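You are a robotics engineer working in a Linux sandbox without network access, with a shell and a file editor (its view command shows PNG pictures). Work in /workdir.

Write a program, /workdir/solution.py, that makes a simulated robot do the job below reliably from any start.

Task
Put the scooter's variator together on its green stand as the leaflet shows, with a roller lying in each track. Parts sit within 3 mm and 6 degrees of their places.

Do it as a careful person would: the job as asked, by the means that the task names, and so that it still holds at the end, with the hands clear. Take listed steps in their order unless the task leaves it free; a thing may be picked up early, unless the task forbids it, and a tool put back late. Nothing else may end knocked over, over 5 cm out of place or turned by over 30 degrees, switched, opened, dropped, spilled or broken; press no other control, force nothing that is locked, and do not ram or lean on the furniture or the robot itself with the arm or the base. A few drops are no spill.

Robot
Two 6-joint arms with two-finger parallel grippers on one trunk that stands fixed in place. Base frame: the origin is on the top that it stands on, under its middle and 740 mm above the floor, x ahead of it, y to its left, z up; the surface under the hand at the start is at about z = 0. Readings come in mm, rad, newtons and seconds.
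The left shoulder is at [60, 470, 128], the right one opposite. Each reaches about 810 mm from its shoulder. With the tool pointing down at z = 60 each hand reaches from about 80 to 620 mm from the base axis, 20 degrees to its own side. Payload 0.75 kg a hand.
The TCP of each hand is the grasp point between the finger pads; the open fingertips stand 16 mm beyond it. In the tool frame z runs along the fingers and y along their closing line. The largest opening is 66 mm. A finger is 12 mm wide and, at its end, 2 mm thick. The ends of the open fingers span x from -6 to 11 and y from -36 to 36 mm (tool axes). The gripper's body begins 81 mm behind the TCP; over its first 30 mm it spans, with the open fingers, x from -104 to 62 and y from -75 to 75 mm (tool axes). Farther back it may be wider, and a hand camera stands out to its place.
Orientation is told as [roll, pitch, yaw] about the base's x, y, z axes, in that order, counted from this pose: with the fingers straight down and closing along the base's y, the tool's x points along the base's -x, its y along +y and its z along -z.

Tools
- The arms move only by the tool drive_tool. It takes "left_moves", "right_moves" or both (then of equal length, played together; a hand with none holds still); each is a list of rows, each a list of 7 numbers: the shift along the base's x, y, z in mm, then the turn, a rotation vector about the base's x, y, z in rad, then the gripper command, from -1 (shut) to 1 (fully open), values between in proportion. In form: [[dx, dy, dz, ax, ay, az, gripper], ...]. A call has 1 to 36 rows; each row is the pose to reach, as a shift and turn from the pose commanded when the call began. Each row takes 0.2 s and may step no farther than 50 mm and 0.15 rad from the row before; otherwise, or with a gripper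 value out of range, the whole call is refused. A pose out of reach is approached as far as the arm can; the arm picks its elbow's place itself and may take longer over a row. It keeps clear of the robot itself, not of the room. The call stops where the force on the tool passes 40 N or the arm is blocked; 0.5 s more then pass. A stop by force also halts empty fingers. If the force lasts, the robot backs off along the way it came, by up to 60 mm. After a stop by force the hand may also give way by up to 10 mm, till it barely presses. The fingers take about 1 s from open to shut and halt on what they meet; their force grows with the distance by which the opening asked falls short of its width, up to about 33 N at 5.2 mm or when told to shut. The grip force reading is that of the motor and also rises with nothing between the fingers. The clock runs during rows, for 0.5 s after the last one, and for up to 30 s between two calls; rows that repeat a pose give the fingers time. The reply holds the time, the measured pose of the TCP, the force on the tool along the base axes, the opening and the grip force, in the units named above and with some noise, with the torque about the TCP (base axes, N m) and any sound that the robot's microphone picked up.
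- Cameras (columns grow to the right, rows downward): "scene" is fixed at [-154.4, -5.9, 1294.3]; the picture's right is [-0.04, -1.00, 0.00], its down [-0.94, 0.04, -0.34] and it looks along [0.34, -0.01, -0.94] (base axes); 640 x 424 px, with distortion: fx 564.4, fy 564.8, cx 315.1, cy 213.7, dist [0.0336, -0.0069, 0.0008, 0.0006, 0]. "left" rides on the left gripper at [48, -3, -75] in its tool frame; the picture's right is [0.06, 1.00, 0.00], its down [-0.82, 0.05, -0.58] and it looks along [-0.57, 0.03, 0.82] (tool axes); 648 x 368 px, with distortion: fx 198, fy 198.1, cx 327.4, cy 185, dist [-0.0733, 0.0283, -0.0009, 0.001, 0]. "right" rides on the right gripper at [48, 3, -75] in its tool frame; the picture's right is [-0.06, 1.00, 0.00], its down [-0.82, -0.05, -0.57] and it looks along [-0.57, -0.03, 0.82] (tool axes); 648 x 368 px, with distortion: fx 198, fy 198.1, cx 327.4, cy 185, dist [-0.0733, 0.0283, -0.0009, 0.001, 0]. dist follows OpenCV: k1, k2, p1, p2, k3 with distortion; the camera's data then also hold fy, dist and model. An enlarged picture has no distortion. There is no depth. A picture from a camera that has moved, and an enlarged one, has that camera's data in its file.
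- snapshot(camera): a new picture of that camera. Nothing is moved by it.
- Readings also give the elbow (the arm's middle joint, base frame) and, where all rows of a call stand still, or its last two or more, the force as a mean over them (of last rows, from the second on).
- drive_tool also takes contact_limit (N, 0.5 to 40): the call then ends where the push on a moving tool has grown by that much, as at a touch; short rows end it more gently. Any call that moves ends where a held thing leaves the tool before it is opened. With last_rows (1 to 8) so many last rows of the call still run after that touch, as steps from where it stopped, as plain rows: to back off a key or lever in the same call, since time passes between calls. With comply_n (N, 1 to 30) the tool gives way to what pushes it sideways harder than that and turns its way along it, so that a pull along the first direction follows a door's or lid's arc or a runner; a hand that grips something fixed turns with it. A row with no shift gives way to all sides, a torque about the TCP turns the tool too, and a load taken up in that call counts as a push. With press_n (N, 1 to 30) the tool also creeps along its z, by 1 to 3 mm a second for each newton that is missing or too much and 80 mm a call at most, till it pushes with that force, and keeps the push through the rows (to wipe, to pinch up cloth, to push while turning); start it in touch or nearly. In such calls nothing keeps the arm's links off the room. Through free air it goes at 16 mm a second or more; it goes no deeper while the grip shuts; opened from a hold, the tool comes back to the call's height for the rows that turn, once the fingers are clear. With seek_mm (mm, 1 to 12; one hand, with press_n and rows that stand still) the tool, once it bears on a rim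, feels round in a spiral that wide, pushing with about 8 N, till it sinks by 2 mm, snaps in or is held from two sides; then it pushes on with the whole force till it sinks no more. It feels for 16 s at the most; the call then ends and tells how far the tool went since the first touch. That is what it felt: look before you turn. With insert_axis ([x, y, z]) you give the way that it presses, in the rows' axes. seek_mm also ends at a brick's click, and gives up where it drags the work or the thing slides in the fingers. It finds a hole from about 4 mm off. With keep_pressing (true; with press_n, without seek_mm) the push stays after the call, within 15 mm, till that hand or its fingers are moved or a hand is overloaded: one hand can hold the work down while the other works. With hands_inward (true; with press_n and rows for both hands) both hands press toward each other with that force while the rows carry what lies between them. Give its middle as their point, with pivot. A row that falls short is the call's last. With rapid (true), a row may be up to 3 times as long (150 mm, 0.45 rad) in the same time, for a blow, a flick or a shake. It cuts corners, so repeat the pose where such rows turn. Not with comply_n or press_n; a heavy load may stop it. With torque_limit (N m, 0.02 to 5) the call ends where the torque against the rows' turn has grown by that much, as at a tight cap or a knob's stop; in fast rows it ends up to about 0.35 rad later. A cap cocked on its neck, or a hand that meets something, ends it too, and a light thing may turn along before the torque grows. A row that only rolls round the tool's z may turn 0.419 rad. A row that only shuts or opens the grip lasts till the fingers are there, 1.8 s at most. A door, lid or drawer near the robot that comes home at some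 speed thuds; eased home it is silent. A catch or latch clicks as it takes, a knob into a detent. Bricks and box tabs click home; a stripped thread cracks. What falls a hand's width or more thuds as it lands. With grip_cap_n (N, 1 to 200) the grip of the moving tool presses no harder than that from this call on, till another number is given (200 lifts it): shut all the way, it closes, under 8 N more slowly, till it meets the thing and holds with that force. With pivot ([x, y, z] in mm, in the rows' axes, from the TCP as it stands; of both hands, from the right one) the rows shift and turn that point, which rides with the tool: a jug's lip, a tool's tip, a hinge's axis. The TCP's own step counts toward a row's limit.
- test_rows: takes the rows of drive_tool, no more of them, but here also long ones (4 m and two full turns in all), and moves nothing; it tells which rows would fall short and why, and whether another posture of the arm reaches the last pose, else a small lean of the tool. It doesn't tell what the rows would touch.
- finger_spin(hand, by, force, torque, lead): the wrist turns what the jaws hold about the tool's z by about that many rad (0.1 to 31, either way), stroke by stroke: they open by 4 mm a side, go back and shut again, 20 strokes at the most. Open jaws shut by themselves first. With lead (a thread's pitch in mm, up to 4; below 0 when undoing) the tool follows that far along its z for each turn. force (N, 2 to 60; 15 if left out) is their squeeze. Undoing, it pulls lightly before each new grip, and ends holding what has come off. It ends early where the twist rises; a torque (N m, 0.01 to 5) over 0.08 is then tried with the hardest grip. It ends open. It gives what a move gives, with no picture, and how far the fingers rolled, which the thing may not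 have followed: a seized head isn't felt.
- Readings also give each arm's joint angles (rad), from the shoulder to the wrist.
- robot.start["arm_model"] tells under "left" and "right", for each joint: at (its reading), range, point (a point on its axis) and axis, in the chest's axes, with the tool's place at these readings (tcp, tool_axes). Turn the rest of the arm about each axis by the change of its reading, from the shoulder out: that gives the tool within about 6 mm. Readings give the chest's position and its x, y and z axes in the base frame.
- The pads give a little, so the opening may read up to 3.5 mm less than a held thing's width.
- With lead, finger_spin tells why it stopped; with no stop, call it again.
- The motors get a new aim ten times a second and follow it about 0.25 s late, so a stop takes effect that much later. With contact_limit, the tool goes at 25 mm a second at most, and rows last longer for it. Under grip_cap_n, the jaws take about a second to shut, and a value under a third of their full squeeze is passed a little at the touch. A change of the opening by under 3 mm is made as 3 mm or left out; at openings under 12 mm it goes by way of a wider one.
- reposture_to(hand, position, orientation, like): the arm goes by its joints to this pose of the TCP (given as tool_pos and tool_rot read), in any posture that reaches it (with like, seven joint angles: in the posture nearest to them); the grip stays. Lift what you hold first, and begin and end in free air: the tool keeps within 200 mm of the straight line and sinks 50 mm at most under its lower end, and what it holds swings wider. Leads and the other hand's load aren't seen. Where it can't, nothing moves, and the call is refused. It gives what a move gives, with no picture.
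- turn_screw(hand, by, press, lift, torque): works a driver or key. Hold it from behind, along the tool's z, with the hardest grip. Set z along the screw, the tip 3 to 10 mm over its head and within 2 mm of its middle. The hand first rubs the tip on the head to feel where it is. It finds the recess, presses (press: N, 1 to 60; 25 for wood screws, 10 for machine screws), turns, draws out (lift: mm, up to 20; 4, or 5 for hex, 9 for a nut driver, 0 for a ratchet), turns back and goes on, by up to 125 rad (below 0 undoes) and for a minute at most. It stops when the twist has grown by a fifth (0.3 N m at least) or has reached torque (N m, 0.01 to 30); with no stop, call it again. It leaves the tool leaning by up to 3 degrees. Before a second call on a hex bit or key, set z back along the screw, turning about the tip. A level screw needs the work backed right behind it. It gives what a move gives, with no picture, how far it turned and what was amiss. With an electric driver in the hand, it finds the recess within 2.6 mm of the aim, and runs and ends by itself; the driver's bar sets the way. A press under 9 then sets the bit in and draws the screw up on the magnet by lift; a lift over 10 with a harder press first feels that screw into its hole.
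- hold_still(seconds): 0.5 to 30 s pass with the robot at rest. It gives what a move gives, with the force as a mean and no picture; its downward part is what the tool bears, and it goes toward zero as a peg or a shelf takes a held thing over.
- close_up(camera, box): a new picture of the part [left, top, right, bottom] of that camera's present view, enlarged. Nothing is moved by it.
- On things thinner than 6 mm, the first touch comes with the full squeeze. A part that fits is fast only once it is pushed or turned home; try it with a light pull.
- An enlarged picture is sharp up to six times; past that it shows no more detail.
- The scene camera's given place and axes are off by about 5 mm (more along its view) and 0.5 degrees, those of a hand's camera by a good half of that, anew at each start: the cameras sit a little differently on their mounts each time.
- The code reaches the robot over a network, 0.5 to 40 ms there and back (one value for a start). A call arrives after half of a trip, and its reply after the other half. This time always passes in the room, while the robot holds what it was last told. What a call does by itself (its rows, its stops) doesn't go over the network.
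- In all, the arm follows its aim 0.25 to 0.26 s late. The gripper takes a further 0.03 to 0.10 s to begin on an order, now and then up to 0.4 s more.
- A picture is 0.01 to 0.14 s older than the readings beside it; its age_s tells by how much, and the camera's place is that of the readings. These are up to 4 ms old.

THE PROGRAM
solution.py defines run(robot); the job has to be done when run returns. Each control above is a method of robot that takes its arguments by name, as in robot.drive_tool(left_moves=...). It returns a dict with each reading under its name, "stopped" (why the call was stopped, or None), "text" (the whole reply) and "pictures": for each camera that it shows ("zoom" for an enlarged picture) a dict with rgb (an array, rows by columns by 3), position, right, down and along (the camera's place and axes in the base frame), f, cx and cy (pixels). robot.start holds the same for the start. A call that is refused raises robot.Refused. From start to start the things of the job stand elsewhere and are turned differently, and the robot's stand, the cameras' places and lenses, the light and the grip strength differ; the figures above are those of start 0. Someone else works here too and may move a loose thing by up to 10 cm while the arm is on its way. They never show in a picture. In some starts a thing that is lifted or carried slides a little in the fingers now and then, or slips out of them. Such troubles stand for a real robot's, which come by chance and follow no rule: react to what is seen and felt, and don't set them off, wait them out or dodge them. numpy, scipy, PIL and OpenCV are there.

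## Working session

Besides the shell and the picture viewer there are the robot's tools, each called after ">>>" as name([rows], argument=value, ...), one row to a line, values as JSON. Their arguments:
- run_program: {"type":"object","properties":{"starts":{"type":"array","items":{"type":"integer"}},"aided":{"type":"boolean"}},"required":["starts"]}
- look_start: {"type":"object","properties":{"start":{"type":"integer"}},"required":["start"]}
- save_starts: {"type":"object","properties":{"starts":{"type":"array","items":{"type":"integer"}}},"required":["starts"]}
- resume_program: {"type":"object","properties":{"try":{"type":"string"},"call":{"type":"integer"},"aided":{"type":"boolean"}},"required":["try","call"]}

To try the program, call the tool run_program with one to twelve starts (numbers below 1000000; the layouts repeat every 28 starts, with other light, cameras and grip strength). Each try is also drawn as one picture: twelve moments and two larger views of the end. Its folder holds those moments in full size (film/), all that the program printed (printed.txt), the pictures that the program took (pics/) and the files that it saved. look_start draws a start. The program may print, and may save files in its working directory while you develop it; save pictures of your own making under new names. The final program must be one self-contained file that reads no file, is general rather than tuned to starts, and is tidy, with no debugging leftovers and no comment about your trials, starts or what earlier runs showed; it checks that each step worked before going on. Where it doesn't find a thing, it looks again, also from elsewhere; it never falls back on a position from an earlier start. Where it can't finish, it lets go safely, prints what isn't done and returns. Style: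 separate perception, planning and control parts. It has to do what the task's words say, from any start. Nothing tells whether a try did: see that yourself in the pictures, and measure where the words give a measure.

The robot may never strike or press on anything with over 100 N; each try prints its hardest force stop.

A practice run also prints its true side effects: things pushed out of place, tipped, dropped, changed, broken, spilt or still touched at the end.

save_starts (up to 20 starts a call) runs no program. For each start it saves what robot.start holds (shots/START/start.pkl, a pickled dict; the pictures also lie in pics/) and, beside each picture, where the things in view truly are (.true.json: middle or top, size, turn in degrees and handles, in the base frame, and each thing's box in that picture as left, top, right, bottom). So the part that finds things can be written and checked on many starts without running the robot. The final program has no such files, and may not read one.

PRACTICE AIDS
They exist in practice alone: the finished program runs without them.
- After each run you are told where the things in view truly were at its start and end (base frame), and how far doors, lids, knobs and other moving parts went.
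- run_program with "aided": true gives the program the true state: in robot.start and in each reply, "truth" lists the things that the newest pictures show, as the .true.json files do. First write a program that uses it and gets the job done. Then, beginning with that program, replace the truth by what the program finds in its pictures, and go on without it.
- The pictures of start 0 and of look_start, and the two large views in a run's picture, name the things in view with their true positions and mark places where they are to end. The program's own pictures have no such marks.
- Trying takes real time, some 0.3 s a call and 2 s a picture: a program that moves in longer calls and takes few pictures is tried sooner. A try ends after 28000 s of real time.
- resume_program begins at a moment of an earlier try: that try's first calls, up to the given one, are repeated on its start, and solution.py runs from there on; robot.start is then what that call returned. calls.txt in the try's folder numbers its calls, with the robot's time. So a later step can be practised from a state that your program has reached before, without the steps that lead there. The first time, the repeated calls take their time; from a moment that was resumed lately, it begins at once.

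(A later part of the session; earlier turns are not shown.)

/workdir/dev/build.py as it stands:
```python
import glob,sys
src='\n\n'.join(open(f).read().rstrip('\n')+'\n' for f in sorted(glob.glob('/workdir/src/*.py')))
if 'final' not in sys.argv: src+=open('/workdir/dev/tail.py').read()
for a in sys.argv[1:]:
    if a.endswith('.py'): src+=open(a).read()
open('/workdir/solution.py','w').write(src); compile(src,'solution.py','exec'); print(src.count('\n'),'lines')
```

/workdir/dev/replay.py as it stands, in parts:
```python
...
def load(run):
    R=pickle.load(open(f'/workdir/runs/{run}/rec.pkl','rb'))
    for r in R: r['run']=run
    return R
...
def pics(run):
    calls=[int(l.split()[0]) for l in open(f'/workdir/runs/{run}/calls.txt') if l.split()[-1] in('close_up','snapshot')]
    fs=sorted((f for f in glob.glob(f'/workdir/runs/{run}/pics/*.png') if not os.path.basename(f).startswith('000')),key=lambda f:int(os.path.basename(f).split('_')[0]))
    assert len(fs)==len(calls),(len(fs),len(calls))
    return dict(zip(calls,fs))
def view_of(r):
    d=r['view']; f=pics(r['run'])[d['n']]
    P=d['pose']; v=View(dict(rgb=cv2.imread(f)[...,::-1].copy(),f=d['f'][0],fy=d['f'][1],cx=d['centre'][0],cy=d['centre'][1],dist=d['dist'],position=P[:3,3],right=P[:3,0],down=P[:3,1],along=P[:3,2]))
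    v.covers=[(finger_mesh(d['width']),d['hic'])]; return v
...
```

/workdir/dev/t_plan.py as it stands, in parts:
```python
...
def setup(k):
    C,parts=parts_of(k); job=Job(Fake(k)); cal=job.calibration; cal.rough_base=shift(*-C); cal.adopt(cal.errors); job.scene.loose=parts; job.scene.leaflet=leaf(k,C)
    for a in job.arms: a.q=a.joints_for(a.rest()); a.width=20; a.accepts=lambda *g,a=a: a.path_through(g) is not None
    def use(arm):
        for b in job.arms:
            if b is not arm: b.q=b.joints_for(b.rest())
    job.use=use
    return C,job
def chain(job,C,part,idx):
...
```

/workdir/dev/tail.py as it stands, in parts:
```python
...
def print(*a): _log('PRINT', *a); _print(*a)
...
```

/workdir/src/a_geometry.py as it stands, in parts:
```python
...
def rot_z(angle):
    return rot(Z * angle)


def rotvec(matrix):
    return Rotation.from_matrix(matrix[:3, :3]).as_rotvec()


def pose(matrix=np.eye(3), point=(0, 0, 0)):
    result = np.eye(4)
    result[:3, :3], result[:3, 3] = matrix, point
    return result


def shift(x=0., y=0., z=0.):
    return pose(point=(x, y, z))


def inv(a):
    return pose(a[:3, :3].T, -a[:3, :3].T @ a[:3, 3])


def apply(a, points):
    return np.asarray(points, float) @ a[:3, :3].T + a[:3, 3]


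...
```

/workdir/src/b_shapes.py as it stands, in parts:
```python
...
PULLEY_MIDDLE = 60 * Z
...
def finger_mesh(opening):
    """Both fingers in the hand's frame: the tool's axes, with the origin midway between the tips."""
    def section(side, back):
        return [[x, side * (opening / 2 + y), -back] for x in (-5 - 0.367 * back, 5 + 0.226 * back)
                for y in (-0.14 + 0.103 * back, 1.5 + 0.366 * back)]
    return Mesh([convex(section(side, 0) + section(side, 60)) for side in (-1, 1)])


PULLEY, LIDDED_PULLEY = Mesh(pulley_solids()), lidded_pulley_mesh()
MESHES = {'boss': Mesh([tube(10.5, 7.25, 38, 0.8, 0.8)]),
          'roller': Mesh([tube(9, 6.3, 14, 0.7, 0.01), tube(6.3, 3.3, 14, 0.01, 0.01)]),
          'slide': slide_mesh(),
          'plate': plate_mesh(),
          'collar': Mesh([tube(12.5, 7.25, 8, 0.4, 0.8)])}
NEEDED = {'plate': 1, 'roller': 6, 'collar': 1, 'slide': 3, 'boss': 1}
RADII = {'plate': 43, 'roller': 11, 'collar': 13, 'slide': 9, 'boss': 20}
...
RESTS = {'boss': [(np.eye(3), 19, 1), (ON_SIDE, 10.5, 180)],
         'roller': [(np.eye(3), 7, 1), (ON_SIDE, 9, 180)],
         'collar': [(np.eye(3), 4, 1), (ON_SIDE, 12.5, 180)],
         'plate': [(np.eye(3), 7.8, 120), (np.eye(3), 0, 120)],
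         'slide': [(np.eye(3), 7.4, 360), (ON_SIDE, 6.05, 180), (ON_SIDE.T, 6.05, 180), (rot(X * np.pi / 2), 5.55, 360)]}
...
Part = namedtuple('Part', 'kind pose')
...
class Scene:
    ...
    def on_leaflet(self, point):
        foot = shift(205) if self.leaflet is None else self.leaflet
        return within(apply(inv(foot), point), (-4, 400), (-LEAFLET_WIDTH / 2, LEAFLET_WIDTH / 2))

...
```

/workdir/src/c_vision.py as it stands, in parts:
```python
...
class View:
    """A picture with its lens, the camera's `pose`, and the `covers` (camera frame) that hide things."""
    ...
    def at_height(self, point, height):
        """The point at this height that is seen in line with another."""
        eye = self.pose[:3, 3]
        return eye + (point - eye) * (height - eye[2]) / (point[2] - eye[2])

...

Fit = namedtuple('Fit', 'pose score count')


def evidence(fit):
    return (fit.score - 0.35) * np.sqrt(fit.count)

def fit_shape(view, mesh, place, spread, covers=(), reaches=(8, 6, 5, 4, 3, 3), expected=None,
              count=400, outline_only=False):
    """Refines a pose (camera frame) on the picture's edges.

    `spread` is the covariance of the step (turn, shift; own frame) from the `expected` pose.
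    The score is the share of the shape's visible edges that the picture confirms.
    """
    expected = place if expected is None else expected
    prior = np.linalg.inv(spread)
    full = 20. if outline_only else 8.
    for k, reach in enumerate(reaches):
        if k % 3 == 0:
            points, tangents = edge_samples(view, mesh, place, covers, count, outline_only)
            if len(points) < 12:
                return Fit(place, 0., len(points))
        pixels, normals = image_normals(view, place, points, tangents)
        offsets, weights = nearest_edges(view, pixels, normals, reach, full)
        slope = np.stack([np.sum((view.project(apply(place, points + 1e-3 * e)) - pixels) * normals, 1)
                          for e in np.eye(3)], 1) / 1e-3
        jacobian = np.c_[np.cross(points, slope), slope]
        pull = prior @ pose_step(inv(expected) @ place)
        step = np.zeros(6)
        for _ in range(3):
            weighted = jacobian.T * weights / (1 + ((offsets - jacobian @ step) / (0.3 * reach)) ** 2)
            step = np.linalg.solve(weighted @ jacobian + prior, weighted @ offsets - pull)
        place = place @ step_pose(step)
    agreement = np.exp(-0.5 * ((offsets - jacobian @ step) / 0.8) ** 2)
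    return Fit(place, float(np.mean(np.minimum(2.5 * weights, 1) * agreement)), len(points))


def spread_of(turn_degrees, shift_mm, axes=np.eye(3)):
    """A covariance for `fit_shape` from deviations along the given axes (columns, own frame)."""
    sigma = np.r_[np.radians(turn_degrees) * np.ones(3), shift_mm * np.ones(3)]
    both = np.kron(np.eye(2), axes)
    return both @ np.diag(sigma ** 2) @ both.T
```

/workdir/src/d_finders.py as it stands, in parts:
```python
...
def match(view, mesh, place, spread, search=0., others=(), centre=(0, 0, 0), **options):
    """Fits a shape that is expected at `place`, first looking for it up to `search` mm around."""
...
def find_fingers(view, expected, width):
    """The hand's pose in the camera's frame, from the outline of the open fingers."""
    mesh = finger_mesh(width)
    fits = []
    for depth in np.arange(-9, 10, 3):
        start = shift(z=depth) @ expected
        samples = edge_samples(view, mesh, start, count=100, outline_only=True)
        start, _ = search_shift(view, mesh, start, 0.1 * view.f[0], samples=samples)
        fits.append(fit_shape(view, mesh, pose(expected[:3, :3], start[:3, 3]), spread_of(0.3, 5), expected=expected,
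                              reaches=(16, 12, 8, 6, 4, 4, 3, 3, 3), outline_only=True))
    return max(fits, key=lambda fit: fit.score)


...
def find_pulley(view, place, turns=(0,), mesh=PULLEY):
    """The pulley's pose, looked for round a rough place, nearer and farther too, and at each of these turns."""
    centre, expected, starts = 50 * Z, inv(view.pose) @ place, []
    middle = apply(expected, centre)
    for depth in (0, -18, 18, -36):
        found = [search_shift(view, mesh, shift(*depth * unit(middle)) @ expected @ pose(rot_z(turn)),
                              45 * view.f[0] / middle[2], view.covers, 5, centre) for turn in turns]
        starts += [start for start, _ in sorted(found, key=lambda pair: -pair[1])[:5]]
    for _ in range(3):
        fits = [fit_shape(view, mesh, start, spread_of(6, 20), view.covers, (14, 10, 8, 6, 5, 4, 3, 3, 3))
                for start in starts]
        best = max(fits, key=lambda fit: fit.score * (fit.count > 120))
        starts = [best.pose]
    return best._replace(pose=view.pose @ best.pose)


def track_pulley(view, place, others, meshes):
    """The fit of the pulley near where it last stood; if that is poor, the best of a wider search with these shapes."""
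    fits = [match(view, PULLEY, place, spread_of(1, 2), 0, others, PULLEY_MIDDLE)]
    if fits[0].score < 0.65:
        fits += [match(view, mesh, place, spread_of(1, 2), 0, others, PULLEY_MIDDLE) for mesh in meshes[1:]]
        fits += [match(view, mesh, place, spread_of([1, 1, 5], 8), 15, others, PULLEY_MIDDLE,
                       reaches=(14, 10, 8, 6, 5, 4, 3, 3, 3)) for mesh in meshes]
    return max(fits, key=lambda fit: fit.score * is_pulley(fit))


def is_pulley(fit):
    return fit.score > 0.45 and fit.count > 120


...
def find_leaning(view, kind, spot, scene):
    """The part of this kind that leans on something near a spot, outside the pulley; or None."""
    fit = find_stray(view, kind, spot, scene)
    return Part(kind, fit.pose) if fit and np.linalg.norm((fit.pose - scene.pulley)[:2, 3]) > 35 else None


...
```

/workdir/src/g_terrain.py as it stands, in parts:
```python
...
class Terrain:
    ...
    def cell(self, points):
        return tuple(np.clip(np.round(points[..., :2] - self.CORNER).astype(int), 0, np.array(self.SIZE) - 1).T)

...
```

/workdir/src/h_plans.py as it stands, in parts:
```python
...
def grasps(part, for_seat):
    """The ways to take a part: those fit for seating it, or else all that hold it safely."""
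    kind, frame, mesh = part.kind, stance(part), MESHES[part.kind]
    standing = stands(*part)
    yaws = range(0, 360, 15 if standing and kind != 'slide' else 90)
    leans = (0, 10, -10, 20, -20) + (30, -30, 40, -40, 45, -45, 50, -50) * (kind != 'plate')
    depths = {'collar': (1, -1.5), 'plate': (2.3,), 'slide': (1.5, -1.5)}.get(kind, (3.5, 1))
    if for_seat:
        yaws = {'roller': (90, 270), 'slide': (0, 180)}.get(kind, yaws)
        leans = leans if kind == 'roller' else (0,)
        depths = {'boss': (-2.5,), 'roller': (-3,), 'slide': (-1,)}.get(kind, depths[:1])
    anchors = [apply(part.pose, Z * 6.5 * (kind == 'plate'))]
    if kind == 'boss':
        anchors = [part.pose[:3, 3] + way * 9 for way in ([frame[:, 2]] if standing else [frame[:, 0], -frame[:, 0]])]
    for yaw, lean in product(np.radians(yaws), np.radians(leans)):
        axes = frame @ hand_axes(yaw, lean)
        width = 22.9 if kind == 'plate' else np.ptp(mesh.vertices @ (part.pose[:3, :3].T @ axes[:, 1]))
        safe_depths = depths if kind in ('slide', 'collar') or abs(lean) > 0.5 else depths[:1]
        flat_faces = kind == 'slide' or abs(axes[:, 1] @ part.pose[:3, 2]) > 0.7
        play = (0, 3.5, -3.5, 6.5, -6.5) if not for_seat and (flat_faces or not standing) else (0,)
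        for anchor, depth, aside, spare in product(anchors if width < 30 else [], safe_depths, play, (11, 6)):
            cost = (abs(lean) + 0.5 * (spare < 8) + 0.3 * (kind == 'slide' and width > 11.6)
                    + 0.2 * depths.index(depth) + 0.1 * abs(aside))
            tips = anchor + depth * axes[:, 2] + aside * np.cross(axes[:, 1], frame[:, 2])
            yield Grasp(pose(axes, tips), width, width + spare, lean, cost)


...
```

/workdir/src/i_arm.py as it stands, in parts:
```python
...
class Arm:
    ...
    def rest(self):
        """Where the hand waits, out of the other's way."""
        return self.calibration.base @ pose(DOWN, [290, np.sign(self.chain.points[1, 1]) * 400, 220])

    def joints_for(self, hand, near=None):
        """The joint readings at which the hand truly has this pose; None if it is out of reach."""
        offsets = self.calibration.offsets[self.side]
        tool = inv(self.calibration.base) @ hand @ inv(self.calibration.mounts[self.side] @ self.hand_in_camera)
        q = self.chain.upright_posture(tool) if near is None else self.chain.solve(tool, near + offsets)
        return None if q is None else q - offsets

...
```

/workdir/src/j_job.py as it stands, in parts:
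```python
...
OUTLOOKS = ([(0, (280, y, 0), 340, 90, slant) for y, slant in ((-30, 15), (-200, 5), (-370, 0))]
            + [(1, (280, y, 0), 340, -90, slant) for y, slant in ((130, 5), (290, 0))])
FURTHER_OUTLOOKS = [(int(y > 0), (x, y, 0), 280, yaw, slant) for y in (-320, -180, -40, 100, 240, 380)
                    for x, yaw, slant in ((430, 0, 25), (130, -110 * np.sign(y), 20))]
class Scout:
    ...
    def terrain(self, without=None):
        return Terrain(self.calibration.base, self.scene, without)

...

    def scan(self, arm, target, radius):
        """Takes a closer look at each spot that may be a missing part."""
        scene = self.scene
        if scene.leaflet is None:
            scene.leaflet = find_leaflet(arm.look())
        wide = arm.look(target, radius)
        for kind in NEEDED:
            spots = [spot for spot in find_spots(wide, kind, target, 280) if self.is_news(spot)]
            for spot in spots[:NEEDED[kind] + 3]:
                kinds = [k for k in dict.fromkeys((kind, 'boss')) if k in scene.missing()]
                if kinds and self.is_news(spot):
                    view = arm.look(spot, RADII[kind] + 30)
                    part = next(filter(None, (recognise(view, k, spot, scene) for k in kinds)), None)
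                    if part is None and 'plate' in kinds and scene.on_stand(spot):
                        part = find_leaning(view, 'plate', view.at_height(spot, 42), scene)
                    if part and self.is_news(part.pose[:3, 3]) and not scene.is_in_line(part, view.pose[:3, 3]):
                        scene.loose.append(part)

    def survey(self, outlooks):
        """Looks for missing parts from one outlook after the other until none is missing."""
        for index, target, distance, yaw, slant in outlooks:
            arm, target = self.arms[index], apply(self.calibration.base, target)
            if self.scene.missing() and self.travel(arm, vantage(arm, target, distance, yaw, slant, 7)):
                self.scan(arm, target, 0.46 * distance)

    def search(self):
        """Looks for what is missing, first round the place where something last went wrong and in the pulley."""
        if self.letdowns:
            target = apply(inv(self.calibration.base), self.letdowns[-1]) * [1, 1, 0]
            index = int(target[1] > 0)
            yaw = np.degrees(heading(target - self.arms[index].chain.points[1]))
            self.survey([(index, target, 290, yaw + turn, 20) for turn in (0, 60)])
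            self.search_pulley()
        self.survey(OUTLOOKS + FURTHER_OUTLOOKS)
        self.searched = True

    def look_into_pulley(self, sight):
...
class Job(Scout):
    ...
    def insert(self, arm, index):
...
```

```bash
cd /workdir && python - <<'EOF'
import sys; sys.path.insert(0,'/workdir/dev'); from ed import *
cut('src/d_finders.py','def track_pulley','def is_pulley','''def track_pulley(view, place, others, meshes):
    """The pulley's fit, as one of these shapes, where it last stood or, if that fit is poor, round about there."""
    fits = []
    for (spread, search, reaches), mesh in product(((spread_of(1, 2), 0, NARROW), (spread_of([1, 1, 5], 8), 15, WIDE)), meshes):
        if all(fit.score < 0.65 for fit in fits):
            fits.append(match(view, mesh, place, spread, search, others, PULLEY_MIDDLE, reaches=reaches))
    return max(fits, key=lambda fit: fit.score * is_pulley(fit))


''')
s=open('/workdir/src/d_finders.py').read().replace('(14, 10, 8, 6, 5, 4, 3, 3, 3)','WIDE'); open('/workdir/src/d_finders.py','w').write(s)
sub('src/c_vision.py',"Fit = namedtuple('Fit', 'pose score count')\n","Fit = namedtuple('Fit', 'pose score count')\n# How many pixels away `fit_shape` looks for the edges, round by round.\nNARROW, WIDE = (8, 6, 5, 4, 3, 3), (14, 10, 8, 6, 5, 4, 3, 3, 3)\n")
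sub('src/c_vision.py','''reaches=(8, 6, 5, 4, 3, 3), expected=None,
              count=400, outline_only=False):''','''reaches=NARROW, expected=None, count=400, outline_only=False):''')
sub('src/d_finders.py','''        fits = [fit_shape(view, mesh, start, spread_of(6, 20), view.covers, WIDE)
                for start in starts]''','''        fits = [fit_shape(view, mesh, start, spread_of(6, 20), view.covers, WIDE) for start in starts]''')
sub('src/d_finders.py','''    fits = []
    for (spread, search, reaches), mesh in product(((spread_of(1, 2), 0, NARROW), (spread_of([1, 1, 5], 8), 15, WIDE)), meshes):
''','''    fits, searches = [], ((spread_of(1, 2), 0, NARROW), (spread_of([1, 1, 5], 8), 15, WIDE))
    for (spread, search, reaches), mesh in product(searches, meshes):
''')
EOF
grep -n "WIDE" src/*.py | cut -c1-170
cd dev && cat > t_lid3.py <<'EOF'
from replay import *
def pic_view(run,n,width):
    f=pics(run)[n]; j=json.load(open(f[:-4]+'.json')); j['rgb']=cv2.imread(f)[...,::-1].copy()
    v=View(j); hic=load(run)[-1]['view']['hic']; v.covers=[(finger_mesh(width),hic)]; return v
T=np.radians(np.arange(0,360,10))
for run in sorted(os.path.basename(d) for d in glob.glob('/workdir/runs/043_start*')):
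    r=load(run)[0]; v=view_of(r); t=time.time()
    f=find_pulley(v,pose(point=r['out'][:3,3]*[1,1,0]+np.random.randn(3)*[5,5,0]),T,LIDDED_PULLEY); e=inv(r['out'])@f.pose
    print(run,'%.2f %d'%(f.score,f.count),apply(e,60*Z)-60*Z,np.degrees(rotvec(e)),'%.1fs'%(time.time()-t))
for run in ('043_start276','043_start281'):
    P=pics(run); ks=sorted(P); 
    L=[int(l.split()[0]) for l in open(f'/workdir/runs/{run}/log.txt') if 'pulley is not where' in l]
    for n0 in L[:2]:
        n=[k for k in ks if k>n0][1]; v=pic_view(run,n,66); f=find_pulley(v,shift(322,-177),T,LIDDED_PULLEY)
        print(run,n,'%.2f %d'%(f.score,f.count),apply(f.pose,60*Z),np.degrees(rotvec(f.pose)))
EOF
python t_lid3.py
```

```text
src/c_vision.py:171:NARROW, WIDE = (8, 6, 5, 4, 3, 3), (14, 10, 8, 6, 5, 4, 3, 3, 3)
src/d_finders.py:53:        fits = [fit_shape(view, mesh, start, spread_of(6, 20), view.covers, WIDE) for start in starts]
src/d_finders.py:61:    fits, searches = [], ((spread_of(1, 2), 0, NARROW), (spread_of([1, 1, 5], 8), 15, WIDE))
src/d_finders.py:204:                  reaches=WIDE) for start in starts for search in (0, radius)]
043_start267 0.64 723 [ 0.21  0.09 -0.54] [-0.3   0.13 -0.08] 1.3s
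043_start268 0.79 755 [ 0.05 -0.03  0.26] [ 0.04  0.07 -0.04] 1.4s
043_start269 0.72 739 [ 0.09 -0.11  0.01] [0.14 0.06 0.04] 1.4s
043_start270 0.68 715 [ 0.06 -0.1  -0.19] [ 0.27 -0.01  0.01] 1.5s
043_start271 0.73 718 [0.06 0.06 0.13] [-0.05  0.03  0.03] 1.5s
043_start273 0.74 683 [ 0.15  0.1  -2.33] [-0.74 -0.29 -0.3 ] 1.4s
043_start274 0.65 731 [ 0.11 -0.12 -0.16] [ 0.35  0.57 -0.63] 1.5s
043_start275 0.71 706 [0.05 0.07 0.22] [-0.15  0.2   0.4 ] 1.4s
043_start276 0.74 731 [ 0.1  -0.07  0.14] [ 0.11  0.14 -0.07] 1.4s
043_start278 0.65 697 [ 0.16 -0.02 -0.27] [ 0.06  0.11 -0.02] 1.3s
043_start280 0.73 729 [0.13 0.04 0.12] [-0.03  0.1   0.09] 1.4s
043_start281 0.64 724 [0.19 0.03 0.67] [ 0.25  0.63 -0.43] 1.4s
043_start276 365 0.80 585 [ 322.72 -185.63   53.47] [-0.87  1.31  1.16]
043_start276 388 0.79 586 [ 322.6  -185.68   53.44] [-0.91  1.34  1.17]
043_start281 416 0.68 578 [ 333.04 -184.44   55.12] [-1.29 -2.32  2.01]
043_start281 441 0.69 582 [ 333.05 -184.59   55.29] [-1.26 -2.33  2.01]
```

```bash
cd /workdir && python - <<'EOF'
import sys; sys.path.insert(0,'/workdir/dev'); from ed import *
sub('src/h_plans.py','''    anchors = [apply(part.pose, Z * 6.5 * (kind == 'plate'))]
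    if kind == 'boss':
        anchors = [part.pose[:3, 3] + way * 9 for way in ([frame[:, 2]] if standing else [frame[:, 0], -frame[:, 0]])]
''','''    middle = apply(part.pose, Z * 6.5 * (kind == 'plate'))
    ends = [middle + 9 * way for way in ([frame[:, 2]] if standing else [frame[:, 0], -frame[:, 0]])]
''')
sub('src/h_plans.py','''        for anchor, depth, aside, spare in product(anchors if width < 30 else [], safe_depths, play, (11, 6)):
            cost = (abs(lean) + 0.5 * (spare < 8) + 0.3 * (kind == 'slide' and width > 11.6)
''','''        anchors = ends if kind == 'boss' and not flat_faces else [middle]
        for anchor, depth, aside, spare in product(anchors, safe_depths, play, (11, 6)):
            cost = (abs(lean) + 0.5 * (spare < 8) + 0.3 * (kind == 'slide' and width > 11.6) + (width > 30)
''')
EOF
cd dev && cat > t_moved.py <<'EOF'
from replay import *
import re
for d in sorted(glob.glob('/workdir/runs/02[378]_start*')+glob.glob('/workdir/runs/03[26]_start*')+glob.glob('/workdir/runs/04[023]_start*')):
    run=os.path.basename(d)
    if not os.path.exists(d+'/rec.pkl'): continue
    R=load(run); txt=open(d+'/log.txt').read()
    if 'left the tool' in txt: continue
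    for i,r in enumerate(R):
        if r['op']=='rec' and r.get('known') is not None and r['out'] is None:
            nxt=next((q for q in R[i+1:] if q['op']=='rec' and q['out'] is not None and q['kind']==r['kind'] and q.get('known') is None),None)
            if nxt is None: continue
            p=nxt['out'][:3,3]; o=[(np.linalg.norm((T[:3,3]-p)[:2]),k) for k,T in nxt['others']]
            print(run[:3],run[9:],r['kind'],'moved %.0f'%np.linalg.norm((p-r['known'][:3,3])[:2]),'to',p.round(),'up %.1f->%.1f'%(r['known'][2,2],nxt['out'][2,2]),'nearest %.0f %s'%min(o)); break
EOF
python t_moved.py
```

```text
023 149 roller moved 53 to [-89. 285.  17.] up 0.0->-0.0 nearest 120 roller
023 152 roller moved 69 to [-91. 106.  16.] up 0.1->-0.0 nearest 115 roller
023 160 slide moved 63 to [119. 240.  16.] up 1.0->1.0 nearest 239 slide
027 202 boss moved 61 to [ -79. -123.   28.] up 1.0->1.0 nearest 110 plate
027 219 boss moved 62 to [-197.  -94.   11.] up -0.0->0.0 nearest 92 roller
028 204 roller moved 9 to [ 80. -58.   1.] up 0.0->1.0 nearest 68 slide
028 221 roller moved 296 to [-148.  290.    9.] up 0.0->0.0 nearest 3 roller
028 222 roller moved 61 to [   9. -153.   18.] up -0.0->0.0 nearest 67 plate
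028 223 roller moved 79 to [-178.   52.    3.] up 0.0->-0.1 nearest 74 roller
028 226 slide moved 58 to [-24. 133.  16.] up 1.0->1.0 nearest 113 roller
032 240 roller moved 62 to [-168.  172.    8.] up -0.0->0.0 nearest 117 roller
032 245 slide moved 78 to [139. 351.   7.] up 1.0->1.0 nearest 41 slide
032 248 slide moved 64 to [-90. 110.  16.] up 1.0->1.0 nearest 110 slide
032 249 roller moved 57 to [-202.  274.    9.] up -0.0->0.0 nearest 173 roller
036 250 roller moved 80 to [-104.  -99.   17.] up -0.0->0.0 nearest 101 roller
036 251 roller moved 0 to [-139.  259.    7.] up 1.0->1.0 nearest 65 roller
036 259 slide moved 99 to [  8. 286.  16.] up 1.0->1.0 nearest 265 roller
040 261 roller moved 98 to [-252.  211.    6.] up 0.0->-0.0 nearest 214 roller
040 264 roller moved 89 to [-194.  202.    9.] up -0.0->0.0 nearest 83 roller
040 272 slide moved 70 to [ 97. 231.  16.] up 1.0->1.0 nearest 223 slide
042 307 boss moved 61 to [-191. -167.   10.] up -0.0->0.0 nearest 152 roller
042 310 roller moved 57 to [-13. 220.  16.] up 0.0->-0.0 nearest 58 slide
043 268 slide moved 92 to [ 70. 182.  16.] up 1.0->1.0 nearest 165 slide
043 269 roller moved 70 to [ -91. -148.   17.] up -0.0->-0.0 nearest 100 plate
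043 273 roller moved 92 to [-12. 218.  16.] up 0.0->-0.0 nearest 75 roller
043 274 roller moved 75 to [-54. 250.  17.] up 0.0->0.0 nearest 44 roller
043 275 boss moved 89 to [-132.  -43.   10.] up -0.0->0.0 nearest 52 roller
043 281 roller moved 79 to [-146.  238.    9.] up -0.0->-0.0 nearest 156 roller
```

```bash
cd /workdir && python - <<'EOF'
import sys; sys.path.insert(0,'/workdir/dev'); from ed import *
sub('src/j_job.py','''    def scan(self, arm, target, radius):
        """Takes a closer look at each spot that may be a missing part."""''','''    def scan(self, arm, target, radius, leaning):
        """Takes a closer look at each spot that may be a missing part, lying squarely or also `leaning`."""''')
sub('src/j_job.py','''                        part = find_leaning(view, 'plate', view.at_height(spot, 42), scene)
''','''                        part = find_leaning(view, 'plate', view.at_height(spot, 42), scene)
                    elif part is None and kind in kinds and leaning:
                        part = find_leaning(view, kind, view.at_height(spot, 14), scene)
''')
sub('src/j_job.py','def survey(self, outlooks):','def survey(self, outlooks, leaning=False):')
sub('src/j_job.py','self.scan(arm, target, 0.46 * distance)','self.scan(arm, target, 0.46 * distance, leaning)')
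sub('src/j_job.py','''        self.survey(OUTLOOKS + FURTHER_OUTLOOKS)
''','''        self.survey(OUTLOOKS + FURTHER_OUTLOOKS)
        self.survey(OUTLOOKS + FURTHER_OUTLOOKS, leaning=True)
''')
EOF
cat dev/x_drop.py
cd dev && cat > t_mc.py <<'EOF'
# displace one part by 50-100 mm as the other worker does, biased to edges, and see whether it can be planned into its seat
from t_plan import *
rng=np.random.default_rng(int(sys.argv[1])); n=0; t0=time.time()
while time.time()-t0<float(sys.argv[2]):
    k=int(rng.integers(28)); C,job=setup(k); allp=list(job.scene.loose)
    for _ in range(6):
        kind=rng.choice(['boss','boss','roller','roller','slide','slide','collar']); cand=[p for p in allp if p.kind==kind]
        if not cand: continue
        part=cand[rng.integers(len(cand))]; idx={'boss':0,'roller':1,'slide':7,'collar':11}[kind]
        later={'boss':NEEDED,'roller':('roller','slide','plate','collar'),'slide':('slide','plate','collar'),'collar':()}[kind]
        others=[p for p in allp if p is not part and p.kind in later]
        job.scene.loose=others; job.scene.seated=set(range(idx)); T=job.terrain()
        for _ in range(400):
            a=rng.uniform(0,6.28); p=part.pose[:3,3]+rng.uniform(50,100)*np.array([np.cos(a),np.sin(a),0])
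            M,lift,_=RESTS[kind][rng.integers(len(RESTS[kind]))]; R=rot_z(rng.choice([rng.uniform(0,6.28),np.pi/2*rng.integers(4)+rng.normal()*.1]))@M
            V=apply(pose(R,p*[1,1,0]),MESHES[kind].vertices); V=V[V[:,2]<V[:,2].min()+10]; floor=T.height[T.cell(p)]
            if floor>20 or T.height[T.cell(V)].max()>floor+.1 or job.scene.on_leaflet(p) or (p+C)[0]<-30: continue
            if any(np.linalg.norm((q.pose[:3,3]-p)[:2])<RADII[q.kind]+RADII[kind]+5 for q in others): continue
            if T.widened[3][T.cell(V)].max()<floor+1: continue
            break
        else: continue
        q=Part(kind,pose(R,np.r_[p[:2],floor+lift])); job.scene.loose=others+[q]
        for arm in job.arms: arm.q=arm.joints_for(arm.rest())
        r=chain(job,C,q,idx); n+=1
        if 'FAIL' in r or 'LOOP' in r: print(k,kind,'world',q.pose[:3,3].round(),'z',q.pose[:3,2].round(1),r,flush=True)
print('n',n)
EOF
(OMP_NUM_THREADS=1 python t_mc.py 1 420 > /tmp/mc1.txt 2>&1 &) ; OMP_NUM_THREADS=1 python t_mc.py 2 420 > /tmp/mc2.txt 2>&1; sleep 20; cat /tmp/mc1.txt /tmp/mc2.txt | cut -c1-150
```

```text
# ---- fault injection (dev only): the fingers let go somewhere on the way, to exercise the recovery ----
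_X = {'carry': 0, 'plan': None, 'phase': None}
_send0, _pick0, _carry0, _insert0 = Arm.send, Job.pick, Job.carry, Job.insert
def _x_setup(arm):
    if _X['plan'] is None:
        rng = _X['rng'] = np.random.default_rng(int(abs(arm.robot.start['right_tool_pos'][0] * 10 + arm.robot.start['pictures']['scene']['position'][0] * 1000)) + _SALT)
        seats = [0] * _P[0] + list(rng.choice(np.arange(1, 7), _P[1], replace=False)) + list(rng.choice([7, 8, 9], _P[2], replace=False)) + [10] * _P[3] + [11] * _P[4]
        _X['plan'] = [int(k) for k in seats]
        _log('INJECT plan', _X['plan'])
def _x_carry(job, arm, hover):
    _x_setup(arm); _X['carry'] += 1
    mode, k = None, min(job.scene.vacant())
    if hover[2, 3] > 80 and k in _X['plan']: _X['plan'].remove(k); mode = 'late' if k in (0, 10, 11) or _X['rng'].random() < 0.6 else 'insert'
    _X['phase'] = mode if mode in ('carry', 'late') else None
    _carry0(job, arm, hover)
    _X['phase'] = mode if mode == 'insert' else None
def _x_send(arm, commands):
    if arm.held and _X['phase'] and len(commands) > 2:
        rows = arm.rows_for(commands); rng = _X['rng']
        lo = max(len(rows) - 11, 1) if _X['phase'] == 'late' else 1
        k = int(rng.integers(lo, max(len(rows) - (9 if arm.held.kind in ('boss', 'plate', 'collar') else 2), lo + 1))); _X['phase'] = None
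        _send0(arm, rows[:k])
        _log('INJECT drop', arm.held.kind, _f((arm.hand() @ arm.held.pose)[:3, 3], 0))
        arm.opening = arm.grasp.width + 6; _send0(arm, [arm.command, arm.command])
        arm.opening = 0; _send0(arm, [arm.command])
        arm.command = arm.q + arm.resistance(arm.q)[0]
        raise Trouble('the held thing left the tool (injected)')
    _send0(arm, commands)
Job.carry, Arm.send = _x_carry, _x_send
_SALT, _P = 1, (2, 0, 1, 2, 2)
1 slide world [158. 170.   6.] z [-0.7  0.8  0. ]  FAIL(slide[483. -10.   6.] up[-0.7  0.8  0. ])
n 156
25 roller world [-271.  144.    9.] z [-0.4 -0.9  0. ]  FAIL(roller[ 4. 64.  9.] up[-0.4 -0.9  0. ])
7 slide world [160. 286.   6.] z [ 1.  -0.2  0. ]  FAIL(slide[485. 106.   6.] up[ 1.  -0.2  0. ])
n 168
```

```bash
cd /workdir && python dev/build.py
```

```text
2131 lines
```

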